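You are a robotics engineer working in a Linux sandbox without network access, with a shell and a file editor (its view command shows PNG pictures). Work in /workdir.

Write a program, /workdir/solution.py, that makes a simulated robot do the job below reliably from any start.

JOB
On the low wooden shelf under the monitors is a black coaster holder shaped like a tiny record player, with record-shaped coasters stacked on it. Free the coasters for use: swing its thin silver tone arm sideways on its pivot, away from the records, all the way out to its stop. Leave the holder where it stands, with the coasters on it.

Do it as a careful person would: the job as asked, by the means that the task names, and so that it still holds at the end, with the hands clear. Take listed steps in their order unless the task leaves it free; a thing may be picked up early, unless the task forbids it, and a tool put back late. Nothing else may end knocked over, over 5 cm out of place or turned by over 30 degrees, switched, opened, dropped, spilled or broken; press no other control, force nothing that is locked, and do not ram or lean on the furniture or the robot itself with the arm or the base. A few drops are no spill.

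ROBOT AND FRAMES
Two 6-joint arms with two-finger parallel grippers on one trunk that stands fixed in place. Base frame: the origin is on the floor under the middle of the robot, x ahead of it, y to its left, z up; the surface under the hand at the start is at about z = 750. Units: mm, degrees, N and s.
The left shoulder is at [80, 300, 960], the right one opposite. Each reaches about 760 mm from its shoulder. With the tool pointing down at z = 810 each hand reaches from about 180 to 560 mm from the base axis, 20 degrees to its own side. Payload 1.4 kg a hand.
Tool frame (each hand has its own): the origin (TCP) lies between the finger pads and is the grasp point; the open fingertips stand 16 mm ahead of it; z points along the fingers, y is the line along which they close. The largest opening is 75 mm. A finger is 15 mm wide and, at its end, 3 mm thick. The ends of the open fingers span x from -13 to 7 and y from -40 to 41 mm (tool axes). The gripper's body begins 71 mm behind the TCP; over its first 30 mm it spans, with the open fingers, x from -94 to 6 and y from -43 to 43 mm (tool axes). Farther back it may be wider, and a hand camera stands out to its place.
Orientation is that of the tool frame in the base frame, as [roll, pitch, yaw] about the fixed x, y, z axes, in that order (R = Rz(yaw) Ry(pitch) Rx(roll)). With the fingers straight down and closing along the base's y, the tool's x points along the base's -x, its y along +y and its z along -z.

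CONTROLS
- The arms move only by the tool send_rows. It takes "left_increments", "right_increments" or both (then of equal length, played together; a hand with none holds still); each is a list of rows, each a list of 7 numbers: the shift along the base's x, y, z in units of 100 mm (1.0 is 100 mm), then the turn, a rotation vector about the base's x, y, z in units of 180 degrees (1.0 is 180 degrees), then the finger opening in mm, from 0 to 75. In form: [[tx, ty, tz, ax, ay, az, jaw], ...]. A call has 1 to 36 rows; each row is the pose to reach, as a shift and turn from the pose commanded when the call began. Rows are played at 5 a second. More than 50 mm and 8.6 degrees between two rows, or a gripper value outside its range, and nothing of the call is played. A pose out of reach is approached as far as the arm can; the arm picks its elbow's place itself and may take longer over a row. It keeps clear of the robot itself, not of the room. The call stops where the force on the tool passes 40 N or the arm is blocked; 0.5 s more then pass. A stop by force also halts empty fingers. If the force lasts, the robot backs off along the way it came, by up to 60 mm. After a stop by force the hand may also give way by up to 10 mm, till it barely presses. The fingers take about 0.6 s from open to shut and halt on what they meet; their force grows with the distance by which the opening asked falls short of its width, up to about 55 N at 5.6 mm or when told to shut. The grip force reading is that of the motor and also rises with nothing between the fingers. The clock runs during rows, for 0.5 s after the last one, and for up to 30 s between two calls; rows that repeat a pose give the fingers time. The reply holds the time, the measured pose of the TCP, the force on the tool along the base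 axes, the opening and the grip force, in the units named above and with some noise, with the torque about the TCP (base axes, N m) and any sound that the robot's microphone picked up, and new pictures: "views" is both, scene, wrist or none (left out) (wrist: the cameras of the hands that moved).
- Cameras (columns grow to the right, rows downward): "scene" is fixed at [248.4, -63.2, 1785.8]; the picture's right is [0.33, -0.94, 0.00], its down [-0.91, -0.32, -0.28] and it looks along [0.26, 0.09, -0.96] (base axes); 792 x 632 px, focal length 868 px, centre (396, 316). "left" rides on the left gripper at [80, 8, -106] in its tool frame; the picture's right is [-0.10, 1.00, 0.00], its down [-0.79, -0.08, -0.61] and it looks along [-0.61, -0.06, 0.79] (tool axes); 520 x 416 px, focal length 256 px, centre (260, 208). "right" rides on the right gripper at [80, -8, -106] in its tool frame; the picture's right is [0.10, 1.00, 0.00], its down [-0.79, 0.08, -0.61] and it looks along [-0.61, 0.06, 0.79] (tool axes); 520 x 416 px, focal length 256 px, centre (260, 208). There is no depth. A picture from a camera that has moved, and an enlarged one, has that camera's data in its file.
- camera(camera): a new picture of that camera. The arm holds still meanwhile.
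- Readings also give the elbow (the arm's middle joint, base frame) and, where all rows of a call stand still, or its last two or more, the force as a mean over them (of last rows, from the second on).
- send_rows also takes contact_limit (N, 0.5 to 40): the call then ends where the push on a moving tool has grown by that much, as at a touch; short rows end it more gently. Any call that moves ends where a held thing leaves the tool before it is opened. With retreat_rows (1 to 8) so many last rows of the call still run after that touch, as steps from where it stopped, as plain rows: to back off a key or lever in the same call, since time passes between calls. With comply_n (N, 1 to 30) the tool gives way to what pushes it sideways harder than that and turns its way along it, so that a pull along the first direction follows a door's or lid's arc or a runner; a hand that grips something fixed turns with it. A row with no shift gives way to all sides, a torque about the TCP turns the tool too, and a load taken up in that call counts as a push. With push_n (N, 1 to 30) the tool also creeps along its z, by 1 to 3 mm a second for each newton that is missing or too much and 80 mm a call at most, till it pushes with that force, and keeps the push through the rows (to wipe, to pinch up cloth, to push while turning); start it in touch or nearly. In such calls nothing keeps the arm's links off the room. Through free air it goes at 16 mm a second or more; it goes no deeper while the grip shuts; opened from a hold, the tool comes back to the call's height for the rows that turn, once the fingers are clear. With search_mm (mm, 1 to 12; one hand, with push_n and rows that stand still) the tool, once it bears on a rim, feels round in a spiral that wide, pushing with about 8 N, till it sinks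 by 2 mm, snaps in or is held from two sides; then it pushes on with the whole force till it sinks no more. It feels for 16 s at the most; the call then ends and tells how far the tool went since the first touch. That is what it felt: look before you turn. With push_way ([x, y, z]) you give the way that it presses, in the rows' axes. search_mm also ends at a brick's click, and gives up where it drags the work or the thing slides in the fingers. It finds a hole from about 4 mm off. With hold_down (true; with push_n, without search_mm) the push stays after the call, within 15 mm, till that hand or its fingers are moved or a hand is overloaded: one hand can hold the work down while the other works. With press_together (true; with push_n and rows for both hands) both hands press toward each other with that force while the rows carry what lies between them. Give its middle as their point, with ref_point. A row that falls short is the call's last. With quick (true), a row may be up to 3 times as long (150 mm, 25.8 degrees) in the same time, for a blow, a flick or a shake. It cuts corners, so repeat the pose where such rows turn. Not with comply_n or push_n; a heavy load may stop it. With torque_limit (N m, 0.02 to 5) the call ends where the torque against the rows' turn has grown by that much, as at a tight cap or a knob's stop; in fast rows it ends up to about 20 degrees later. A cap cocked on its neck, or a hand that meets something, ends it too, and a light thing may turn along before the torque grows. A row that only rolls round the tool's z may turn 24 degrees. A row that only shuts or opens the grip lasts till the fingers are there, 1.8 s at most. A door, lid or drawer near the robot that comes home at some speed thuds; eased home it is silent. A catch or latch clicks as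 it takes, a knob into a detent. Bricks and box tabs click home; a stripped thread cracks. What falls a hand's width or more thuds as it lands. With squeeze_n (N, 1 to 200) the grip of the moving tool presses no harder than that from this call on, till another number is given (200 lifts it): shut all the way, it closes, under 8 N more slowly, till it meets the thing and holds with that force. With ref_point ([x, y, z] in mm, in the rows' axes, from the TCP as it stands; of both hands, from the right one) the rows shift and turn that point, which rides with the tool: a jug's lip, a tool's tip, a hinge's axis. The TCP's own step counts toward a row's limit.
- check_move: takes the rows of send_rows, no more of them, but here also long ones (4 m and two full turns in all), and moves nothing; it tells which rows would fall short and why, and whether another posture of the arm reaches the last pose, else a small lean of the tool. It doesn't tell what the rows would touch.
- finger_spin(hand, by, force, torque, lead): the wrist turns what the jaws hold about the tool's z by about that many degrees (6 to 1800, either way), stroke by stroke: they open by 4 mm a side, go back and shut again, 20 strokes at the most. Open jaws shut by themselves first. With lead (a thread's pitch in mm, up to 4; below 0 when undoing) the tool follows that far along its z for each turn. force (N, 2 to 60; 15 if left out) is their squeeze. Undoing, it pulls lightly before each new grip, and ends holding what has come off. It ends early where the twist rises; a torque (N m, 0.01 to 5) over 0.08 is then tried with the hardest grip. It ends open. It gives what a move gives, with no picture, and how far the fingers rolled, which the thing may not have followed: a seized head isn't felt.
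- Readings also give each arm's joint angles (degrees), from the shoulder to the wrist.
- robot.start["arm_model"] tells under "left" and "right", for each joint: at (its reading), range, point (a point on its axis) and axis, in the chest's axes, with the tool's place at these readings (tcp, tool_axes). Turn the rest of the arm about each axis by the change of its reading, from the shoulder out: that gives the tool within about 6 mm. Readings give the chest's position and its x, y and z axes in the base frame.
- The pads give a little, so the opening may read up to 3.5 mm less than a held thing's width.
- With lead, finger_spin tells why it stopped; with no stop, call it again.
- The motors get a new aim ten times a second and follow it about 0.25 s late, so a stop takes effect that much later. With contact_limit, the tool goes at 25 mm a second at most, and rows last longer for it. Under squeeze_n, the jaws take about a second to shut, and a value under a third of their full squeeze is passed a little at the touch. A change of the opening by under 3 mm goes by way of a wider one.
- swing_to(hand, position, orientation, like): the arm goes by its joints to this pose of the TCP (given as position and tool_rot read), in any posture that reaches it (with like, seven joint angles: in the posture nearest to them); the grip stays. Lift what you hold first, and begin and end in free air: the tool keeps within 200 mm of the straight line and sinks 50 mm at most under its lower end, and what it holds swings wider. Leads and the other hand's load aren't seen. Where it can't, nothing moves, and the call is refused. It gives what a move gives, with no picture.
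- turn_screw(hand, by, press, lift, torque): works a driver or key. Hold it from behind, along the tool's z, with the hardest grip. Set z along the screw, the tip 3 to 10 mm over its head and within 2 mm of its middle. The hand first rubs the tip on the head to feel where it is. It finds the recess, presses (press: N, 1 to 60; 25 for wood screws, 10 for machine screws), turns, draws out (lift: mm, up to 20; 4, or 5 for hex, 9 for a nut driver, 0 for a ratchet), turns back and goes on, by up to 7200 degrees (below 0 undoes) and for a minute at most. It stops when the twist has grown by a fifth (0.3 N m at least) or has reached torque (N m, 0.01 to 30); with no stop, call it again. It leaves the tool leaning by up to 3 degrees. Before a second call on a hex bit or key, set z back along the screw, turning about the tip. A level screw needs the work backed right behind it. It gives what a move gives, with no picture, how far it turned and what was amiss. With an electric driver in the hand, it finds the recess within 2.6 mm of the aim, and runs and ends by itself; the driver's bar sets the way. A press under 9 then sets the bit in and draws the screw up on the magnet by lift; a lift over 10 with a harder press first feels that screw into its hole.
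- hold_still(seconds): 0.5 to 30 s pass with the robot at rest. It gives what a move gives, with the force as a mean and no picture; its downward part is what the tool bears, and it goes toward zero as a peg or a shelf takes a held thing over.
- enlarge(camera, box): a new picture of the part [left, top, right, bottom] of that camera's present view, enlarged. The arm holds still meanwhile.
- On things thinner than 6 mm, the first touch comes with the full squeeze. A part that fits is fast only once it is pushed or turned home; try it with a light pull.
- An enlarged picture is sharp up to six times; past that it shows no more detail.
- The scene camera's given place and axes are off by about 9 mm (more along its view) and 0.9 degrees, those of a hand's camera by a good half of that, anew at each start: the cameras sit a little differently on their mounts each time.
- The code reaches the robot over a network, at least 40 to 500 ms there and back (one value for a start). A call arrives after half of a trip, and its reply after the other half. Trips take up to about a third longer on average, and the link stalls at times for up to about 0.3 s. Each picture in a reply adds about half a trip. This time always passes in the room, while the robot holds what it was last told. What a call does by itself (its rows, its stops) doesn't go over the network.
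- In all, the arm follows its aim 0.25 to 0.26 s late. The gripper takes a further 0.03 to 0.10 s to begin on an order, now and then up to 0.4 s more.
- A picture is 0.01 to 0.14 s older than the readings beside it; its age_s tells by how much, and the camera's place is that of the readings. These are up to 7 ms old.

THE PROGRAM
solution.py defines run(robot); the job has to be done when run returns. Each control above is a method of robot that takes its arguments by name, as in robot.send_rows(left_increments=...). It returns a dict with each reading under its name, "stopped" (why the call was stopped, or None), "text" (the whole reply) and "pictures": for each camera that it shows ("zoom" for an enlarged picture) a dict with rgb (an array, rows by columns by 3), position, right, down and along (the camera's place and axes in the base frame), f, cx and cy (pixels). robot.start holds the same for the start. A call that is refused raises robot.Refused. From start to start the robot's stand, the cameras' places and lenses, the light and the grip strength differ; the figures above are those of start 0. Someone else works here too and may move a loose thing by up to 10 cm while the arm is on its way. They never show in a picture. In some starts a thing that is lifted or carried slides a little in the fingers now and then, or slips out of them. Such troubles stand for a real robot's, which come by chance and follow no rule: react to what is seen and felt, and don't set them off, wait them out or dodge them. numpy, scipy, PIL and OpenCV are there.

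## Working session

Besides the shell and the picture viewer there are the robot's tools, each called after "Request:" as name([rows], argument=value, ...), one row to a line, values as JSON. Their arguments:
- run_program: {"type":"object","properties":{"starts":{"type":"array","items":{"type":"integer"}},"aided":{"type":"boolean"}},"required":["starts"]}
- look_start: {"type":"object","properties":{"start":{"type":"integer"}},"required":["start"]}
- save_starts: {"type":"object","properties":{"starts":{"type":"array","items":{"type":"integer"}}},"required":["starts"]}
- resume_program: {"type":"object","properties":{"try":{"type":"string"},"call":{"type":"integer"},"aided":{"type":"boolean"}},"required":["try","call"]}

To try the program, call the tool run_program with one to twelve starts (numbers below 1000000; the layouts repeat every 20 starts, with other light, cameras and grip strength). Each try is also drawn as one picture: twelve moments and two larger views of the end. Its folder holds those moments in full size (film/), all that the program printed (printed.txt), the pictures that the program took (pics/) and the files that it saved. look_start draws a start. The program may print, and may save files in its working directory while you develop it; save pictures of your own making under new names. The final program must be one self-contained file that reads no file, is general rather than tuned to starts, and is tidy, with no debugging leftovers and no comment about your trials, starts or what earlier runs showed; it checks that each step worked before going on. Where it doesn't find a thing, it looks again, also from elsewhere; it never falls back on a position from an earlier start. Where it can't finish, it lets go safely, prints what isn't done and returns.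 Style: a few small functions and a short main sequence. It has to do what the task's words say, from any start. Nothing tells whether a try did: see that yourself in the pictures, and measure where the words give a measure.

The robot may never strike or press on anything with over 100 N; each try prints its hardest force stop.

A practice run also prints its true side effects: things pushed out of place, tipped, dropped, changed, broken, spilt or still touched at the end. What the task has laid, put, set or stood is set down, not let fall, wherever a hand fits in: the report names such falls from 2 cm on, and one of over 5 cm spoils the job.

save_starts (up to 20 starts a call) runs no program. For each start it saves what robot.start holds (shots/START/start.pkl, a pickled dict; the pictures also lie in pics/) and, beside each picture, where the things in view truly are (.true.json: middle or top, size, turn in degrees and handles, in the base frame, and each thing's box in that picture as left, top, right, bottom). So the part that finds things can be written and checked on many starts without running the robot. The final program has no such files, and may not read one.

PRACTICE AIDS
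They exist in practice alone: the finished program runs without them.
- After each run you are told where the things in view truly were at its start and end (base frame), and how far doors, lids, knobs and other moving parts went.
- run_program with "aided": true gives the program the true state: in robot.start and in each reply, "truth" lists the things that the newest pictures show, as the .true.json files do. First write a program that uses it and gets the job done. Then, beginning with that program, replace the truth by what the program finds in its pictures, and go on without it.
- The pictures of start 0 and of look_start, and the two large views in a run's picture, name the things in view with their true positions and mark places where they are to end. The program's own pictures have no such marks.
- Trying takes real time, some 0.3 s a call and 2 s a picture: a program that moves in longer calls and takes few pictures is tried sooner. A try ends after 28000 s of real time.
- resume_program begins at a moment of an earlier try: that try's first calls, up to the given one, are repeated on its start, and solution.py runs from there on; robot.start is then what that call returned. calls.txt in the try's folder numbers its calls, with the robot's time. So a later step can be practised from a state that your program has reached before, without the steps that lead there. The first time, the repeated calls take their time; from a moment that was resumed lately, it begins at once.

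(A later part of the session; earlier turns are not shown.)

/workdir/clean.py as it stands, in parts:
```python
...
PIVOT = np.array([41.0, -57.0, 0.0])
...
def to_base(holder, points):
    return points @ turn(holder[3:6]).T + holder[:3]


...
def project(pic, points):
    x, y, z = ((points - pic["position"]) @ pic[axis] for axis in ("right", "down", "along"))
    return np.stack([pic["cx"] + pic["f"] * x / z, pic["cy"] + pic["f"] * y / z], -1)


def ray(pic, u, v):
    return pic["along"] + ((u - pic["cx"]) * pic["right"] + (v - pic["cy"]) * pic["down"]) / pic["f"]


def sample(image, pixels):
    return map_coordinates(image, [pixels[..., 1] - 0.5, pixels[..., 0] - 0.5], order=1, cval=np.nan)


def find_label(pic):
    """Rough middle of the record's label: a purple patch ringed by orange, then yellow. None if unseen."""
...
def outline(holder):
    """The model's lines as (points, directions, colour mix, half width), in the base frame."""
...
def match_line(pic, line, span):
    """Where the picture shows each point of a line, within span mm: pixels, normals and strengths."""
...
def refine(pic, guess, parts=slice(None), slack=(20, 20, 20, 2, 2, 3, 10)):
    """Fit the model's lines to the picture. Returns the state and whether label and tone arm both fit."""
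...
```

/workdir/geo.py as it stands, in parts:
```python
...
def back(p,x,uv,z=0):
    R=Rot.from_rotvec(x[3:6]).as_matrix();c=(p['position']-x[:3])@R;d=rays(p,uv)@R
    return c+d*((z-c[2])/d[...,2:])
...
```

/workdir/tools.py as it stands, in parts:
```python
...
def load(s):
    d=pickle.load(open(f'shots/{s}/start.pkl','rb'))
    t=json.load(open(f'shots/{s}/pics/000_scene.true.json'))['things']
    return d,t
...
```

View /workdir/m.png

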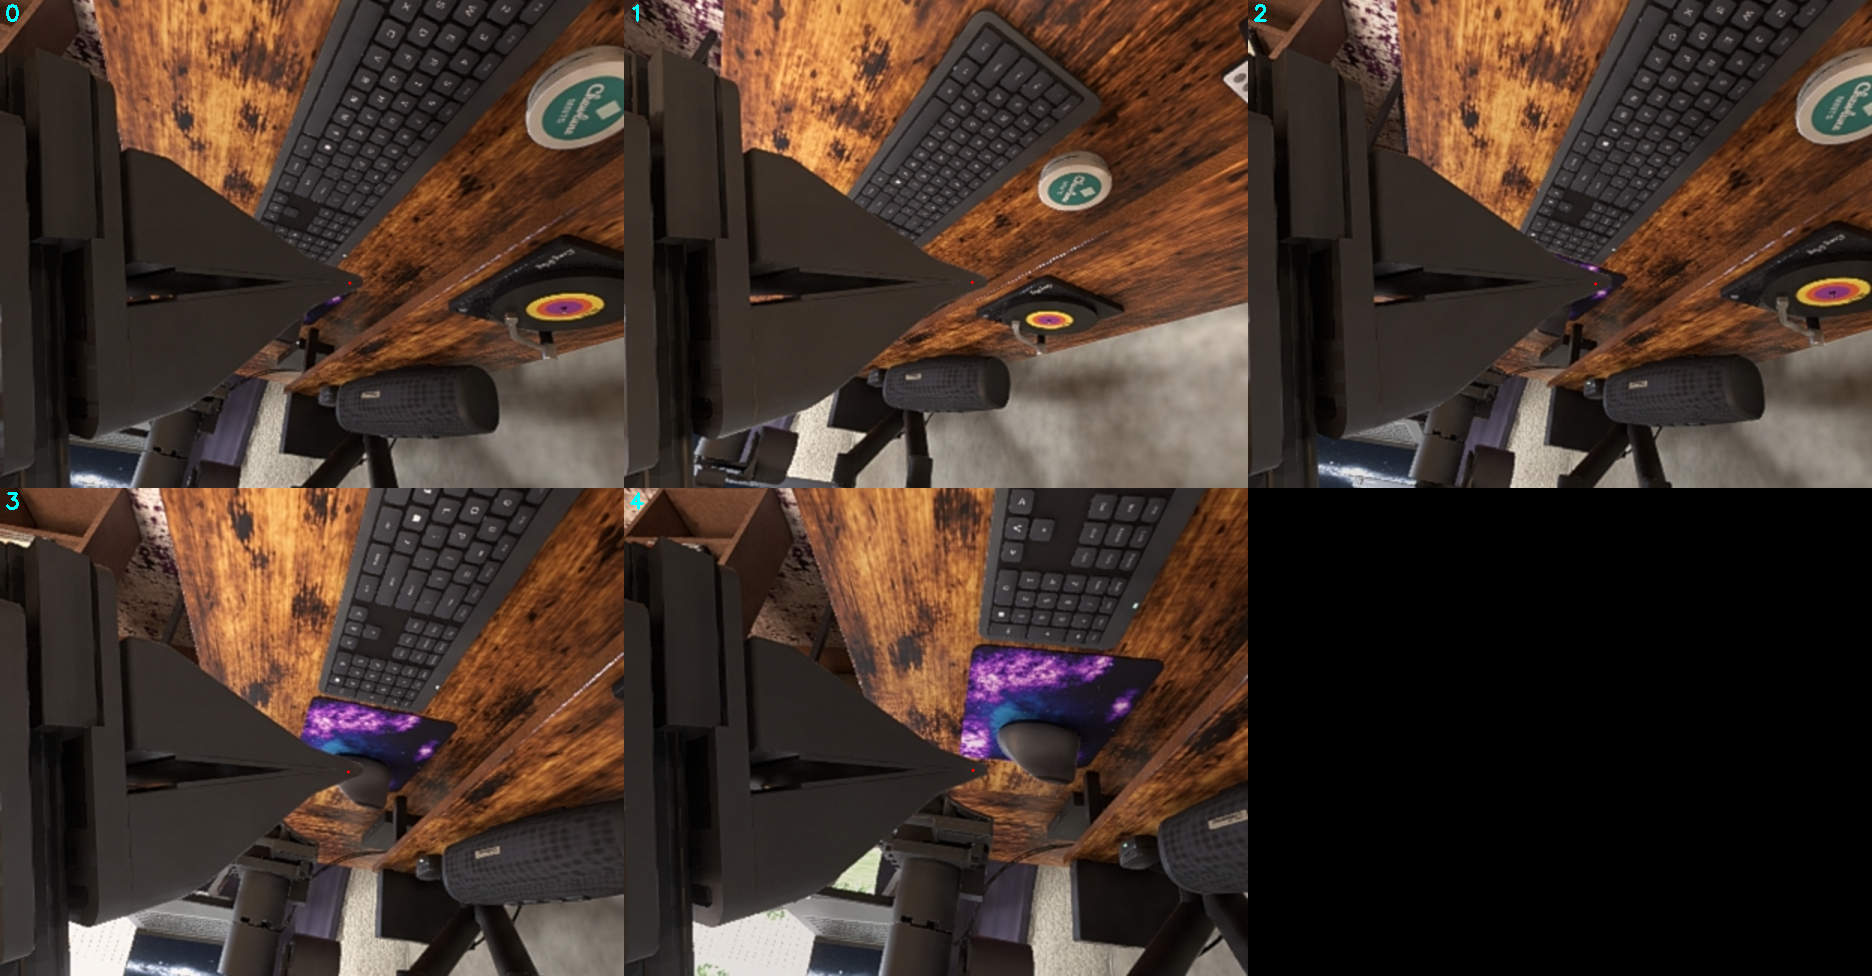

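```bash
cd /workdir && cat > col.py <<'E'
import pickle,numpy as np
from clean import *
np.set_printoptions(precision=0,suppress=True,linewidth=200)
rows=[]
for d,i in(('007_start14',0),('007_start14',2),('007_start8',0),('007_start12',0),('006_start0',0)):
    e=pickle.load(open(f'runs/{d}/log.pkl','rb'))[i];pic=e['pic']
    hsv=cv2.cvtColor(pic['rgb'],cv2.COLOR_RGB2HSV)
    h=e['h']
    if h is None:
        y=(hsv[...,0]>20)&(hsv[...,0]<35)&(hsv[...,1]>120)&(hsv[...,2]>150);y[:,:220]=0;y[:,330:]=0;y[300:]=0
        v,u=np.median(np.nonzero(y),axis=1);print(u,v)
        r=ray(pic,u,v)
        best=max((refine(pic,np.r_[pic['position']+r*z,0,0,0,0],slice(3)) for z in(200,230,260,290)),key=lambda r:r[1]);h=best[0];print(best)
    u,v=project(pic,h[:3]).astype(int)
    for rad in(8,15,21.5):
        a=np.linspace(0,6.28,40);P=project(pic,to_base(h,np.c_[rad*np.cos(a),rad*np.sin(a),0*a])).astype(int)
        print(d,rad,np.median(pic['rgb'][P[:,1],P[:,0]],0),np.percentile(hsv[P[:,1],P[:,0]],[10,50,90],axis=0).T.ravel())
    im=np.pad(pic['rgb'],((100,100),(100,100),(0,0)))[v+100-50:v+100+60,u+100-40:u+100+70].astype(float)
    r,g,b=np.moveaxis(im,-1,0)
    s1=np.clip((b-.4*r)*4+60,0,255); s2=np.clip((b+10)/(r+10)*255,0,255)
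    rows.append(np.vstack([im]+[np.dstack([x]*3) for x in(s1,s2)]))
cv2.imwrite('m2.png',cv2.resize(np.hstack(rows).astype(np.uint8)[...,::-1],None,fx=3,fy=3,interpolation=cv2.INTER_CUBIC))
E
python3 col.py
```

```text
276.0 40.0
(array([700.,  43., 870.,   5.,   1.,   0.,   0.]), np.int64(216), np.int64(0), np.int64(216))
007_start14 8 [129.  53. 104.] [157. 160. 164. 148. 151. 156. 125. 129. 133.]
007_start14 15 [184.  82.  45.] [  6.   8.  11. 178. 192. 200. 172. 184. 191.]
007_start14 21.5 [208. 167.  67.] [ 19.  21.  22. 149. 174. 187. 170. 208. 220.]
266.0 28.0
(array([702.,  39., 868.,   5.,   1.,   0.,   0.]), np.int64(214), np.int64(0), np.int64(216))
007_start14 8 [132.  52. 107.] [157. 160. 162. 150. 154. 157. 128. 132. 135.]
007_start14 15 [188.  84.  48.] [  6.   8.  10. 179. 192. 202. 177. 188. 194.]
007_start14 21.5 [211. 174.  69.] [ 19.  22.  23. 147. 170. 191. 162. 211. 218.]
007_start8 8 [122.  57. 120.] [149. 151. 153. 131. 136. 138. 115. 122. 125.]
007_start8 15 [182.  83.  56.] [  5.   6.   9. 156. 178. 184. 169. 182. 190.]
007_start8 21.5 [204. 175.  76.] [ 22.  23.  23. 142. 160. 172. 193. 204. 218.]
007_start12 8 [122.  59. 114.] [152. 154. 157. 122. 130. 136. 115. 122. 126.]
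007_start12 15 [186.  86.  57.] [  6.   7.  12.  38. 175. 183.  34. 186. 195.]
007_start12 21.5 [208. 175.  78.] [ 15.  22.  23.  36. 152. 170.  21. 208. 224.]
006_start0 8 [137.  66. 126.] [152. 154. 158. 127. 130. 138. 134. 137. 141.]
006_start0 15 [194.  98.  66.] [  5.   7.  10. 146. 170. 177. 183. 194. 208.]
006_start0 21.5 [222. 184.  90.] [ 21.  22.  24. 133. 154. 165. 196. 222. 234.]
```

View /workdir/m2.png

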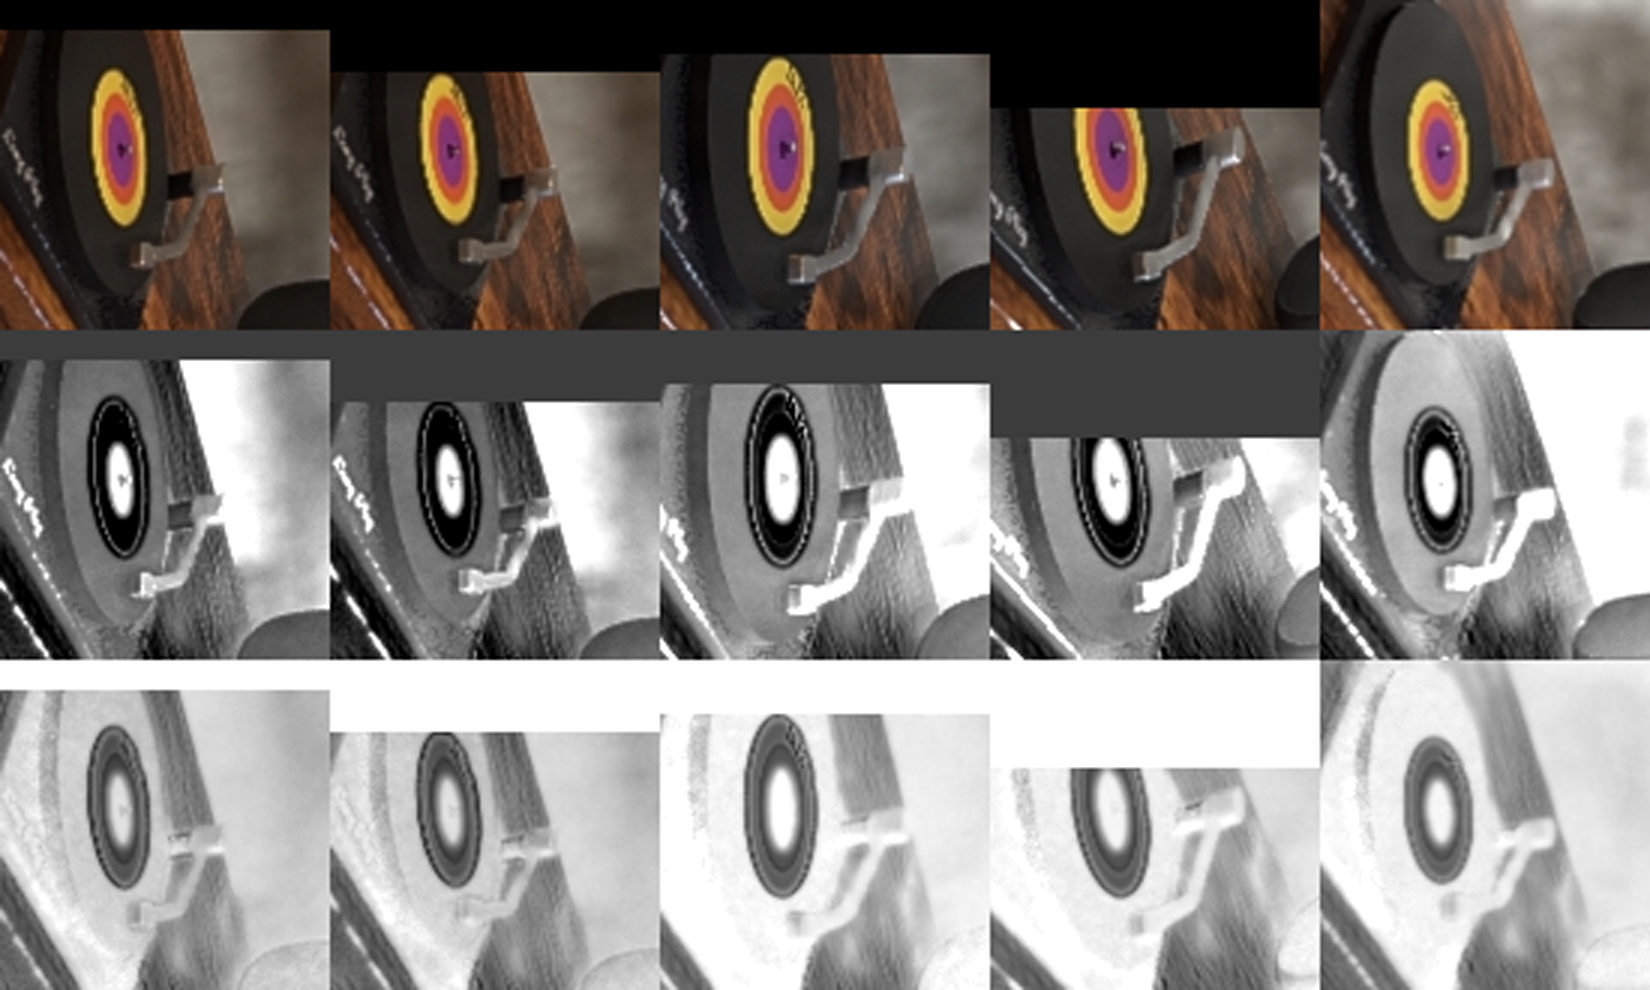

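```bash
cd /workdir && cat > col2.py <<'E'
import pickle,numpy as np
from clean import *
e=pickle.load(open(f'runs/007_start14/log.pkl','rb'))
for i in range(3):
    pic=e[i]['pic']
    hue, sat, val = cv2.split(cv2.cvtColor(pic["rgb"], cv2.COLOR_RGB2HSV))
    vivid = (sat > 80) & (val > 45)
    purple = vivid & (hue > 128) & (hue < 168)
    orange = vivid & ((hue < 17) | (hue > 174))
    yellow = vivid & (hue > 18) & (hue < 40)
    count, patches, stats, middles = cv2.connectedComponentsWithStats(purple.astype(np.uint8))
    angles = np.linspace(0, 2 * np.pi, 48, endpoint=False)
    circle = np.stack([np.cos(angles), np.sin(angles)], -1)
    for k in np.flatnonzero(stats[1:, cv2.CC_STAT_AREA] > 25) + 1:
        spread, axes = np.linalg.eigh(np.cov(np.nonzero(patches == k)[::-1]))
        radii = 2 * np.sqrt(np.maximum(spread, 0.1))
        rim, middle = circle * radii @ axes.T, middles[k] + 0.5
        print(i,middle.round(),radii.round(1),[np.nanmean(sample(orange*1.,middle+s*rim)).round(2) for s in(1.25,1.4)],[np.nanmean(sample(yellow*1.,middle+s*rim)).round(2) for s in(1.75,1.95)],find_label(pic))
E
python3 col2.py
```

```text
0 [280.  40.] [ 3.2 11.5] [np.float64(0.83), np.float64(0.98)] [np.float64(0.23), np.float64(0.54)] None
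0 [276. 193.] [2.3 6.9] [np.float64(0.22), np.float64(0.25)] [np.float64(0.0), np.float64(0.0)] None
1 [288. 132.] [1.6 6.8] [np.float64(0.57), np.float64(0.73)] [np.float64(0.14), np.float64(0.37)] None
1 [  6. 352.] [5.4 7.5] [np.float64(0.29), np.float64(0.36)] [np.float64(0.0), np.float64(0.0)] None
2 [270.  27.] [ 3.5 10.7] [np.float64(0.9), np.float64(0.99)] [np.float64(0.17), np.float64(0.66)] None
2 [271. 180.] [3.  8.3] [np.float64(0.17), np.float64(0.22)] [np.float64(0.0), np.float64(0.0)] None
2 [253. 188.] [2.9 7.4] [np.float64(0.07), np.float64(0.09)] [np.float64(0.0), np.float64(0.0)] None
2 [ 17. 328.] [3.3 9.1] [np.float64(0.08), np.float64(0.17)] [np.float64(0.0), np.float64(0.0)] None
```

```bash
cd /workdir && cat > bundle.py <<'E'
import pickle,numpy as np,clean as C
from clean import *
from scipy.sparse import lil_matrix
np.set_printoptions(precision=2,suppress=True,linewidth=200)
D=[]
for d in('006_start0','007_start8','007_start12'):
    for e in pickle.load(open(f'runs/{d}/log.pkl','rb'))[1::2]:
        a=[t for t in e['truth'] if t['name']=='tone arm']
        if not a: continue
        h=refine(e['pic'],e['h'])[0]
        seen,n,s=map(np.concatenate,zip(*(match_line(e['pic'],l,1.5) for l in outline(h))))
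        D.append((e['pic'],h,a[0]['now'],seen,n,s>0.1*np.percentile(s,90)))
R0=np.array([[r[0],r[1]] for r in C.RODS],float);rad=[r[2] for r in C.RODS];P0=C.PIVOT.copy()
def setp(x):
    R=R0.copy();R[1:]+=x[:12].reshape(2,2,3);C.RODS=[(a,b,r) for (a,b),r in zip(R,rad)];C.PIVOT=P0*(1+x[12]/70);return R
def f(x):
    setp(x);out=[x[:13]/3]
    for k,(pic,h,a,seen,n,g) in enumerate(D):
        s=np.r_[h[:6]+x[13+6*k:19+6*k],a]
        out.append(np.where(g,np.sum((project(pic,np.concatenate([l[0] for l in outline(s)]))-seen)*n,1),0))
    return np.concatenate(out)
N=13+6*len(D);S=lil_matrix((13+252*len(D),N));S[:,:13]=1
for k in range(len(D)):S[13+252*k:13+252*(k+1),13+6*k:19+6*k]=1
r=least_squares(f,np.zeros(N),jac_sparsity=S,loss='cauchy',f_scale=.5,max_nfev=60,x_scale='jac')
print(setp(r.x),C.PIVOT)
print(np.array([refine(p,np.r_[h[:6],a],slack=(1,1,1,.5,.5,1,10))[0][6]-a for p,h,a,*_ in D]))
print(np.array([h[6]-a for p,h,a,*_ in D]))
print(np.array([a for p,h,a,*_ in D]))
E
python3 bundle.py
```

```text
[[[  0.     0.     8.  ]
  [  0.     0.    17.  ]]

 [[-10.35   1.86  10.67]
  [-38.82   7.34   9.94]]

 [[-45.98  10.99   9.65]
  [-57.72  22.63   9.49]]] [ 40.84 -56.78   0.  ]
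[ 0.36 -0.25 -0.15  0.11  0.01 -0.07 -0.18  0.    0.27 -0.53 -0.72  0.39  0.23  0.06 -0.06  0.16  0.22 -0.51 -0.56 -0.35 -0.59 -0.23 -0.13 -1.09 -0.7   0.29 -0.2  -0.05  0.02  0.18  0.56  0.55  0.5
  0.42  0.52  0.18  0.06 -0.22]
[-0.14 -0.85 -0.88 -0.61 -0.89 -1.03 -1.19 -0.95 -0.82 -1.78 -1.89 -0.99 -0.28 -0.61 -0.76 -0.72 -0.69 -1.41 -1.46 -1.41 -1.62 -0.6  -1.09 -1.9  -1.77 -0.28 -0.94 -0.81 -0.83 -0.74 -0.49 -0.43 -0.51
 -0.68 -0.63 -0.86 -0.96 -1.7 ]
[ 0.   0.   0.   7.6 17.9 26.8 37.4 47.8 60.2 72.4 75.  75.   0.   0.   0.   6.3 14.8 24.5 35.  46.8 58.1 69.1 75.  75.  75.   0.   0.   0.   5.7 15.3 25.  35.2 46.9 58.3 69.7 74.2 75.  75. ]
```

```bash
cd /workdir && cat > clean.py <<'E'
"""Swing the coaster holder's tone arm out to its stop with the shut fingers of the left hand.

The arm's readings are too far off for so thin a part, so every step is steered by the hand camera,
in which both the fingertip and the holder are measured.
"""
import cv2
import numpy as np
from scipy.ndimage import gaussian_filter1d, map_coordinates
from scipy.optimize import least_squares
from scipy.spatial.transform import Rotation

# The holder's own frame (mm): origin in the middle of the top record, z up, x toward its back.
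# A holder state is [position (3), rotation vector (3, degrees), tone arm angle] in the base frame.
RINGS = ((12.1, (1, 0, -1)), (18.05, (0, 1, 0)), (24.6, (0, -1, 0)))  # label: radius, colour mix that rises there
PIVOT = np.array([40.85, -56.8, 0.0])
RODS = (((0, 0, 8), (0, 0, 17), 6.0),  # ends from the pivot, and radius: cap, inner rod, outer rod
        ((-10.3, 1.9, 10.7), (-38.8, 7.3, 10.0), 2.75),
        ((-46, 11, 9.7), (-57.7, 22.6, 9.5), 2.75))
SILVER = (-0.4, 0, 1)  # colour mix in which silver stands out from wood and from black
STOP = 75.0  # the tone arm's travel

TOUCH = np.array([-64.0, 34.0, 7.2])  # where the fingertip's corner meets the head, from the pivot
CORNER_TO_TIP = np.array([4.0, 4.5, 0.0])
GLIDE = ((-86, 83, 43), (-51, 63, 25), (-29, 46, 12), (-16, 33, 4.5), (-8, 22, 1), (-2, 13, 0))  # to the head
STANDOFF = np.array([-145.0, 120.0, 85.0])  # the fingertip, from the record, when looking
FREE_AIR = ((400, -50, 955), (560, 330, 1010))  # a box in front of the shelf and the monitors
SHOULDER = (60.0, 300.0)
UP = np.array([0.0, 0.0, 1.0])


class Trouble(Exception):
    """A step did not work."""


# Geometry

def unit(v):
    return v / np.linalg.norm(v, axis=-1, keepdims=True)


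def turn(degrees):
    return Rotation.from_rotvec(degrees, degrees=True).as_matrix()


def circle(count):
    angles = np.linspace(0, 2 * np.pi, count, endpoint=False)
    return np.stack([np.cos(angles), np.sin(angles), 0 * angles], -1)


def to_base(holder, points):
    return points @ turn(holder[3:6]).T + holder[:3]


def to_holder(holder, points):
    return (points - holder[:3]) @ turn(holder[3:6])


def swung(points, angle):
    """Points given from the pivot of the resting tone arm, in the holder's frame once it is swung."""
    return points @ turn(angle * UP).T + PIVOT


def beside_head(angle):
    """Where the fingertip touches the head of the tone arm at this angle, in the holder's frame."""
    return swung(TOUCH, angle) + CORNER_TO_TIP


def project(pic, points):
    x, y, z = ((points - pic["position"]) @ pic[axis] for axis in ("right", "down", "along"))
    return np.stack([pic["cx"] + pic["f"] * x / z, pic["cy"] + pic["f"] * y / z], -1)


def ray(pic, u, v):
    return pic["along"] + ((u - pic["cx"]) * pic["right"] + (v - pic["cy"]) * pic["down"]) / pic["f"]


def sample(image, pixels):
    return map_coordinates(image, [pixels[..., 1] - 0.5, pixels[..., 0] - 0.5], order=1, cval=np.nan)


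# Seeing

def find_label(pic):
    """Rough middle of the record's label: an orange disc, purple inside and ringed by yellow. None if unseen."""
    hue, sat, val = cv2.split(cv2.cvtColor(pic["rgb"], cv2.COLOR_RGB2HSV))
    vivid = (sat > 70) & (val > 65)
    purple, yellow = vivid & (hue > 128) & (hue < 174), vivid & (hue > 14) & (hue < 40)
    disc = cv2.morphologyEx((vivid & ((hue > 128) | (hue < 14))).astype(np.uint8), cv2.MORPH_OPEN, np.ones((3, 3)))
    _, patches, stats, middles = cv2.connectedComponentsWithStats(disc, connectivity=4)
    best, found = 0.25, None
    for k in np.flatnonzero(stats[1:, cv2.CC_STAT_AREA] > 40) + 1:
        spread, axes = np.linalg.eigh(np.cov(np.nonzero(patches == k)[::-1]))
        radii, middle = 2 * np.sqrt(spread), middles[k] + 0.5
        rim = circle(48)[:, :2] * radii @ axes.T
        score = np.nansum(sample(purple * 1.0, middle + 0.4 * rim) * sample(yellow * 1.0, middle + 1.2 * rim)) / 48
        if score > best:
            best, found = score, pic["position"] + ray(pic, *middle) * pic["f"] * RINGS[1][0] / radii[1]
    return found


def outline(holder):
    """The model's lines as (points, directions, colour mix, half width) in the base frame: rings, then rods."""
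    spokes = circle(72)
    lines = [(radius * spokes, np.cross(UP, spokes), mix, 0) for radius, mix in RINGS]
    for start, end, radius in RODS:
        start, end = swung(np.array([start, end]), holder[6])
        lines.append((np.linspace(start, end, 12), np.tile(unit(end - start), (12, 1)), SILVER, radius))
    return [(to_base(holder, p), d @ turn(holder[3:6]).T, mix, half) for p, d, mix, half in lines]


def match_line(pic, line, span):
    """Where the picture shows each point of a line, within span mm: pixels, normals, and which are distinct."""
    points, directions, mix, half = line
    across = unit(np.cross(directions, pic["position"] - points if half else UP))
    step = 0.15
    shifts = np.arange(-span - half, span + half, step)
    pixels = project(pic, points[:, None] + shifts[:, None] * across[:, None])
    profiles = sample(pic["rgb"] @ np.array(mix, float), pixels)
    slope = np.nan_to_num(gaussian_filter1d(profiles, 0.45 / step, order=1, axis=1) / step)
    if half:
        n = round(half / step)
        slope = np.sqrt(np.maximum(slope[:, :-2 * n], 0) * np.maximum(-slope[:, 2 * n:], 0))
        pixels = pixels[:, n:-n]
    along = unit(project(pic, points + directions) - project(pic, points))
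    return pixels[np.arange(len(points)), slope.argmax(1)], along[:, ::-1] * (1, -1), slope.max(1) > (3 if half else 7)


def refine(pic, guess, slack, parts=slice(None)):
    """Fit the model's lines to the picture. Returns the state, and whether both label and tone arm fit."""
    holder = guess
    for span in (6, 4, 2, 1.5):
        matches = [match_line(pic, line, span) for line in outline(holder)[parts]]
        seen, normals, distinct = map(np.concatenate, zip(*matches))

        def misses(state):
            points = np.concatenate([line[0] for line in outline(state)[parts]])
            return np.where(distinct, np.sum((project(pic, points) - seen) * normals, 1), 0)

        holder = least_squares(lambda state: np.r_[misses(state), (state - guess) / slack], holder,
                               loss="cauchy", f_scale=span / 3, xtol=1e-6, ftol=1e-4).x
    rings = slice(72 * len(RINGS))
    fits = distinct & (np.abs(misses(holder)) < 1.0)
    in_view = np.all((seen > 0) & (seen < pic["rgb"].shape[1::-1]), 1)
    return holder, fits[rings].sum() >= 0.65 * in_view[rings].sum() and fits[rings.stop:].sum() > 15


def fit_label(pic):
    """A holder state from the label alone, with no turn and no angle. None if unseen."""
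    label = find_label(pic)
    if label is None:
        return None
    return refine(pic, np.r_[label, 0, 0, 0, 0], (300, 300, 300, 2, 2, 1, 1), slice(len(RINGS)))[0]


def find_tone_arm(pic, holder):
    """The state with the holder's turn and the tone arm's angle that put the model's rods on bright silver."""
    image = cv2.GaussianBlur(pic["rgb"] @ np.array(SILVER), None, 1.0)

    def score(state):
        total = 0
        for points, directions, _, half in outline(state)[len(RINGS):]:
            across = unit(np.cross(directions, pic["position"] - points)) * (half + 2.5)
            left, middle, right = sample(image, project(pic, np.array([points - across, points, points + across])))
            total += np.nansum(np.clip(middle - np.maximum(left, right), -10, 25))
        return total

    tilt = Rotation.from_rotvec(holder[3:6], degrees=True)
    turns = (tilt * Rotation.from_rotvec(np.outer(np.arange(-44, 45, 2), UP), degrees=True)).as_rotvec(degrees=True)
    return max((np.r_[holder[:3], rotation, angle] for rotation in turns for angle in range(-3, 80, 3)), key=score)


def observe(pic, expected=None):
    """The holder's state from a hand camera picture, trying the expected state first. None if unseen."""
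    if expected is not None:
        holder, fits = refine(pic, expected, (1, 1, 1, 0.5, 0.5, 1, 10))
        if fits:
            return holder
    holder = fit_label(pic)
    if holder is None:
        return None
    holder, fits = refine(pic, find_tone_arm(pic, holder), (20, 20, 20, 2, 2, 3, 10))
    return holder if fits else None


def rough_place(robot):
    """The record's middle as the scene camera sees it. None if unseen."""
    pic = robot.camera(camera="scene")["pictures"]["scene"]
    label = find_label(pic)
    if label is None:
        return None
    u, v = np.clip(project(pic, label), 80, np.array(pic["rgb"].shape[1::-1]) - 80).astype(int).tolist()
    holder = fit_label(robot.enlarge(camera="scene", box=[u - 80, v - 64, u + 80, v + 64])["pictures"]["zoom"])
    return label if holder is None else holder[:3]


def finger_tops(pics):
    """Topmost pixels of the two open fingers: they alone stay grey while the wooden desk passes behind them."""
    red, _, blue = np.moveaxis([cv2.GaussianBlur(pic["rgb"] * 1.0, None, 0.8) for pic in pics], -1, 0)
    warmth = np.clip(255 * ((red - blue) / (red + blue + 20)).max(0), 0, 255).astype(np.uint8)
    grey = cv2.morphologyEx(cv2.threshold(warmth, 0, 1, cv2.THRESH_BINARY_INV | cv2.THRESH_OTSU)[1],
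                            cv2.MORPH_OPEN, np.ones((3, 3)))
    for side, half in enumerate(np.hsplit(grey, 2)):
        patches = cv2.connectedComponents(half)[1]
        rows, columns = np.nonzero(patches == np.bincount(patches[half > 0], minlength=1).argmax())
        yield side * half.shape[1] + columns[rows < rows.min() + 5].mean() + 0.5, rows.min()


# Moving

class Hand:
    """The left hand: its latest readings and picture, and the turn that it was last told to take."""

    def __init__(self, robot):
        self.robot, self.tip_in_tool = robot, np.array([1.0, 0.0, 16.0])
        self.read(robot.start)
        self.aim = self.rotation

    def read(self, reply):
        self.position, self.opening = np.array(reply["left_position"]), reply["left_opening"]
        self.rotation = Rotation.from_euler("xyz", reply["left_tool_rot"], degrees=True)
        self.pic = reply["pictures"].get("left")

    @property
    def tip(self):
        return self.position + self.rotation.apply(self.tip_in_tool)

    def shift(self, by, aim=None, jaw=0, views="none"):
        """Shift the fingertip, turning the hand to a new aim on the way if one is given."""
        aim = self.aim if aim is None else aim
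        twist = (aim * self.aim.inv()).as_rotvec(degrees=True)
        by = by + self.aim.apply(self.tip_in_tool) - aim.apply(self.tip_in_tool)
        count = int(max(np.linalg.norm(by) / 20, np.linalg.norm(twist) / 7)) + 2
        rows = [[*(by * part / 100), *(twist * part / 180), jaw] for part in [*np.arange(1, count + 1) / count, 1]]
        reply = self.robot.send_rows(left_increments=rows, views=views)
        self.read(reply)
        self.aim = self.rotation if reply["stopped"] else aim
        if reply["stopped"]:
            raise Trouble(f"the arm was stopped ({reply['stopped']})")

    def go(self, point):
        """Bring the fingertip to a point and look: fingers slanting ahead and to the right, camera beside them."""
        heading = np.degrees(np.arctan2(point[1] - SHOULDER[1], point[0] - SHOULDER[0]))
        self.shift(point - self.tip, Rotation.from_euler("ZYZ", [heading - 18, 120, 100], degrees=True), views="wrist")


def measure_fingertip(hand):
    """Find the fingertips in the hand camera; the known gap between the open ones gives their distance."""
    pics = []
    for way in ((-25, 0, 0), (-20, 15, 0), (-15, -35, 0), (0, -40, 0), (20, -40, 0), (0, -40, 0)):
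        hand.shift(way, jaw=75)
        pic = hand.robot.enlarge(camera="left", box=[140, 120, 380, 312])["pictures"]["zoom"]
        pics.append(pic)
        if len(pics) < 3:
            continue
        left, right = (ray(pic, *top) for top in finger_tops(pics))
        gap = hand.rotation.apply([0, hand.opening + 3, 0])
        left, right = np.linalg.lstsq(np.stack([-left, right], 1), gap, rcond=None)[0][:, None] * [left, right]
        corner = hand.rotation.inv().apply(pic["position"] + (left + right) / 2 - hand.position)
        tip = corner - (6, 0, 0)
        if np.linalg.norm(right - left - gap) < 2.5 and np.linalg.norm(tip - hand.tip_in_tool) < 25:
            hand.tip_in_tool = tip
            return
    raise Trouble("the fingertips were not found in the hand camera")


def find_holder(hand, place):
    """Look at the holder from in front of the shelf, stepping aside for other views until it is seen."""
    for aside in (0, 0, 70, -70, 150, -150):
        if place is None:
            place = rough_place(hand.robot)
        lookout = np.mean(FREE_AIR, 0) if place is None else place + STANDOFF
        hand.go(np.clip(lookout + (0, aside, 0), *FREE_AIR))
        holder = observe(hand.pic)
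        if holder is not None:
            return holder
        place = find_label(hand.pic)
    raise Trouble("the coaster holder was not found")


def step_to(hand, holder, point, angle):
    """Move the fingertip to a point of the holder's frame and measure again, expecting the tone arm at this angle."""
    hand.go(to_base(holder, point))
    now = observe(hand.pic, np.r_[holder[:6], angle])
    if now is None:
        raise Trouble("the holder is out of sight")
    if np.linalg.norm(now[:3] - holder[:3]) > 15:
        raise Trouble("the holder has moved")
    if np.linalg.norm(to_holder(now, hand.tip) - point) > 25:
        raise Trouble("the hand did not get there")
    return now


def approach(hand, holder):
    """Glide down to the side of the head that faces the spindle, always forward so that the joints' play stays put."""
    for offset in GLIDE:
        holder = step_to(hand, holder, beside_head(holder[6]) + offset, holder[6])
    return holder


def push(hand, holder):
    """Push the head along its arc in ever shorter steps, until the holder just begins to give way at the stop."""
    unmoved = holder[:3]
    for _ in range(30):
        x, y, height = to_holder(holder, hand.tip) - CORNER_TO_TIP - PIVOT
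        reached = np.angle(complex(x, y) / complex(*TOUCH[:2]), deg=True)
        if reached > holder[6] + 6 or abs(height - TOUCH[2]) > 6:
            raise Trouble("the finger is off the tone arm")
        step = np.clip(STOP - 0.5 - max(reached, holder[6]), 1.0, 6.0)
        point = beside_head(reached + step) + 0.4 * (height - TOUCH[2]) * UP
        holder = step_to(hand, holder, point, np.clip(reached + step, holder[6], holder[6] + step))
        if holder[6] < STOP - 2.5:
            unmoved = holder[:3]
        elif np.linalg.norm((holder[:3] - unmoved)[:2]) > 1.2:
            return
    raise Trouble("the tone arm does not reach its stop")


def swing(hand, holder):
    """One go at the tone arm, ending up and away from it. Tells whether it met its stop."""
    try:
        push(hand, approach(hand, holder))
        return True
    except Trouble as trouble:
        print(f"Backing off: {trouble}.")
        return False
    finally:
        hand.shift((-6, 10, 20))
        hand.shift((-60, 50, 18))


def run(robot):
    hand = Hand(robot)
    try:
        measure_fingertip(hand)
        holder = find_holder(hand, None)
        for _ in range(5):
            met_stop = swing(hand, holder)
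            holder = find_holder(hand, holder[:3])
            if met_stop and holder[6] > STOP - 3:
                print(f"Done: the tone arm is at its stop (measured {holder[6]:.1f} degrees).")
                return
        raise Trouble(f"it stands at {holder[6]:.0f} of {STOP:.0f} degrees")
    except (Trouble, robot.Refused) as trouble:
        print(f"Not done: the tone arm is not known to be at its stop; {trouble}.")
E
cat > debug.txt <<'E'


# ---------------- debugging wrapper ----------------
import pickle
np.set_printoptions(precision=1, suppress=True, linewidth=200)
LOG = []
_read, _observe, _run, _measure = Hand.read, observe, run, measure_fingertip
CUR = {}
def read(self, reply):
    _read(self, reply); CUR['hand'] = self; CUR['reply'] = reply
Hand.read = read
def observe(pic, last=None):
    h = _observe(pic, last); hand = CUR['hand']; r = CUR['reply']
    LOG.append(dict(pic=pic, last=last, h=h, tip=hand.tip, tip_in_tool=hand.tip_in_tool,
                    **{k: v for k, v in r.items() if k not in ('pictures', 'text')}))
    return h
def measure_fingertip(hand):
    _measure(hand); print('tip', hand.tip_in_tool)
def run(robot):
    try:
        _run(robot)
    finally:
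        pickle.dump(LOG, open('log.pkl', 'wb'))
E
cat > build.py <<'E'
import sys
open('solution.py','w').write(open('clean.py').read()+(open('debug.txt').read() if len(sys.argv)>1 else ''))
E
cat > counts.py <<'E'
from clean import *
def counts(pic,h):
    seen,n,d=map(np.concatenate,zip(*[match_line(pic,l,1.5) for l in outline(h)]))
    m=np.sum((project(pic,np.concatenate([l[0] for l in outline(h)]))-seen)*n,1)
    f=d&(abs(m)<1);v=np.all((seen>0)&(seen<pic['rgb'].shape[1::-1]),1)
    return int(f[:216].sum()),int(v[:216].sum()),int(f[216:].sum())
E
cat > offline.py <<'E'
import pickle,glob,json,numpy as np,tools
from PIL import Image
from clean import *
from counts import counts
np.set_printoptions(precision=1,suppress=True,linewidth=200)
def lp(f):
    j=json.load(open(f[:-4]+'.json'));p={k:np.array(v) if isinstance(v,list) else v for k,v in j.items()};p['rgb']=np.array(Image.open(f).convert('RGB'));return p
for d in sorted(glob.glob('runs/00[67]*')):
    Z=[lp(f) for f in sorted(glob.glob(d+'/pics/*zoom.png'))[:3]]
    l,r=[ray(Z[2],*t) for t in finger_tops(Z)];print(d,np.array(list(finger_tops(Z))).ravel())
    for i,e in enumerate(pickle.load(open(d+'/log.pkl','rb'))):
        if i<5 or i>=23 or i%6==0:
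            h=observe(e['pic']);a=[t['now'] for t in e['truth'] if t['name']=='tone arm']
            print('  ',i,None if h is None else (round(h[6],1),counts(e['pic'],h)),a,end=';')
    print()
for s in range(20):
    d,t=tools.load(s);h=fit_label(d['pictures']['scene']);print(s,None if h is None else h[:3]-np.array(tools.arm(t)['pivot'])+[41,-57,6],end='; ')
E
python3 offline.py 2>&1 | sed 's/np.float64//g'
```

```text
runs/006_start0 [ 89.3 137.  401.5 108. ]
   0 ((0.4), (216, 216, 36)) [0.0];   1 ((0.3), (216, 216, 32)) [0.0];   2 ((0.1), (216, 216, 32)) [0.0];   3 ((-0.4), (216, 216, 31)) [0.0];   4 ((-0.0), (213, 216, 31)) [0.0];   6 ((-0.1), (206, 216, 32)) [0.0];   12 ((33.0), (212, 216, 30)) [33.2];   18 ((65.6), (107, 117, 28)) [66.1];   23 ((75.1), (199, 204, 29)) [75.0];   24 ((74.8), (216, 216, 36)) [75.0];
runs/007_start12 [112.8 136.  404.6 110. ]
   0 ((0.5), (162, 176, 34)) [0.0];   1 ((0.2), (216, 216, 32)) [0.0];   2 ((-0.1), (216, 216, 33)) [0.0];   3 ((-0.3), (216, 216, 32)) [0.0];   4 ((-0.2), (215, 216, 32)) [0.0];   6 ((-0.1), (210, 216, 32)) [0.0];   12 ((30.9), (215, 216, 32)) [30.8];   18 ((64.9), (171, 181, 29)) [64.2];   23 ((74.6), (116, 120, 29)) [75.0];   24 ((75.2), (113, 116, 30)) [75.0];   25 ((75.5), (215, 216, 27)) [75.0];   26 ((75.4), (190, 201, 36)) [75.0];
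runs/007_start14 [ 98.  134.  440.4 102. ]
   0 ((0.5), (216, 216, 32)) [0.0];   1 ((1.0), (215, 216, 31)) [0.0];   2 ((0.9), (214, 216, 34)) [0.0];   3 None [0.0];   4 None [0.0];
runs/007_start8 [ 78.5 138.  400.8 109. ]
   0 ((0.6), (213, 216, 34)) [0.0];   1 ((0.2), (216, 216, 34)) [0.0];   2 ((0.1), (216, 216, 33)) [0.0];   3 ((-0.0), (216, 216, 33)) [0.0];   4 ((-0.2), (216, 216, 32)) [0.0];   6 ((-0.2), (204, 216, 32)) [0.0];   12 ((28.8), (215, 216, 30)) [29.4];   18 ((62.6), (111, 117, 29)) [63.4];   23 None [75.0];   24 None [75.0];   25 ((74.3), (178, 186, 31)) [75.0];   26 ((74.6), (208, 216, 34)) [75.0];
0 [-5.9 12.6  6.1]; 1 [-16.7 -23.5   4.8]; 2 [-3.6 -0.5 -3.8]; 3 [ 19.2  20.4 -20.8]; 4 [ 7.9 -1.7 -3.2]; 5 [10.1  2.4  6.1]; 6 [-8.4 -0.6  6.4]; 7 [  9.3  -2.1 -15.6]; 8 [-11.8   6.6 -11.3]; 9 [ -9.6 -17.9  -9.2]; 10 [-1.   5.2 11.2]; 11 [ -6.3  -1.9 -28. ]; 12 [ -11.6   19.8 -100.1]; 13 [ -5.2   0.8 -10.2]; 14 [-14.3  15.6 -10.2]; 15 [32.6  1.4 14.1]; 16 [ -8.6  -8.1 -26.8]; 17 [ -8.  -22.2  -6.7]; 18 [-20.    9.8 -11.1]; 19 [17.1 -9.1  3.9]; 
```

```bash
cd /workdir && python3 build.py d && cat > show.py <<'E'
import pickle,sys,numpy as np
from clean import *
from counts import counts
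np.set_printoptions(precision=1,suppress=True,linewidth=250,formatter={'float':lambda x:f'{x:.1f}'})
verbose='-v' in sys.argv
for d in [a for a in sys.argv[1:] if a!='-v']:
    L=pickle.load(open(d+'/log.pkl','rb'));rows=[]
    for i,e in enumerate(L):
        h=e['h']
        if h is None: print(d,i,None);continue
        t=to_holder(h,e['tip']);x,y,_=t-CORNER_TO_TIP-PIVOT
        re=np.angle(complex(x,y)/complex(*TOUCH[:2]),deg=True);c=counts(e['pic'],h)
        rows.append([h[6],t[2],np.hypot(x,y),re,c[0]/max(c[1],1),c[1],c[2]])
        if verbose:print(f'{i:2d}',h,'tip',t,f'r{np.hypot(x,y):5.1f} reach{re:6.1f}',c)
    R=np.array(rows);P=R[6:-1]
    H=[e['h'] for e in L if e['h'] is not None]
    print(d,len(L),'z',np.array([P[:,1].min(),P[:,1].max()]),'r',np.array([P[1:,2].min(),P[1:,2].max()]),'lastangles',R[-4:,0],'reach',R[-2:-1,3],'frac',round(R[:,4].min(),2),'view',R[:,5].min(),'rod',R[:,6].min(),'moved',(H[-1]-H[0])[[0,1,5]])
E
```

```text
(no output)
```

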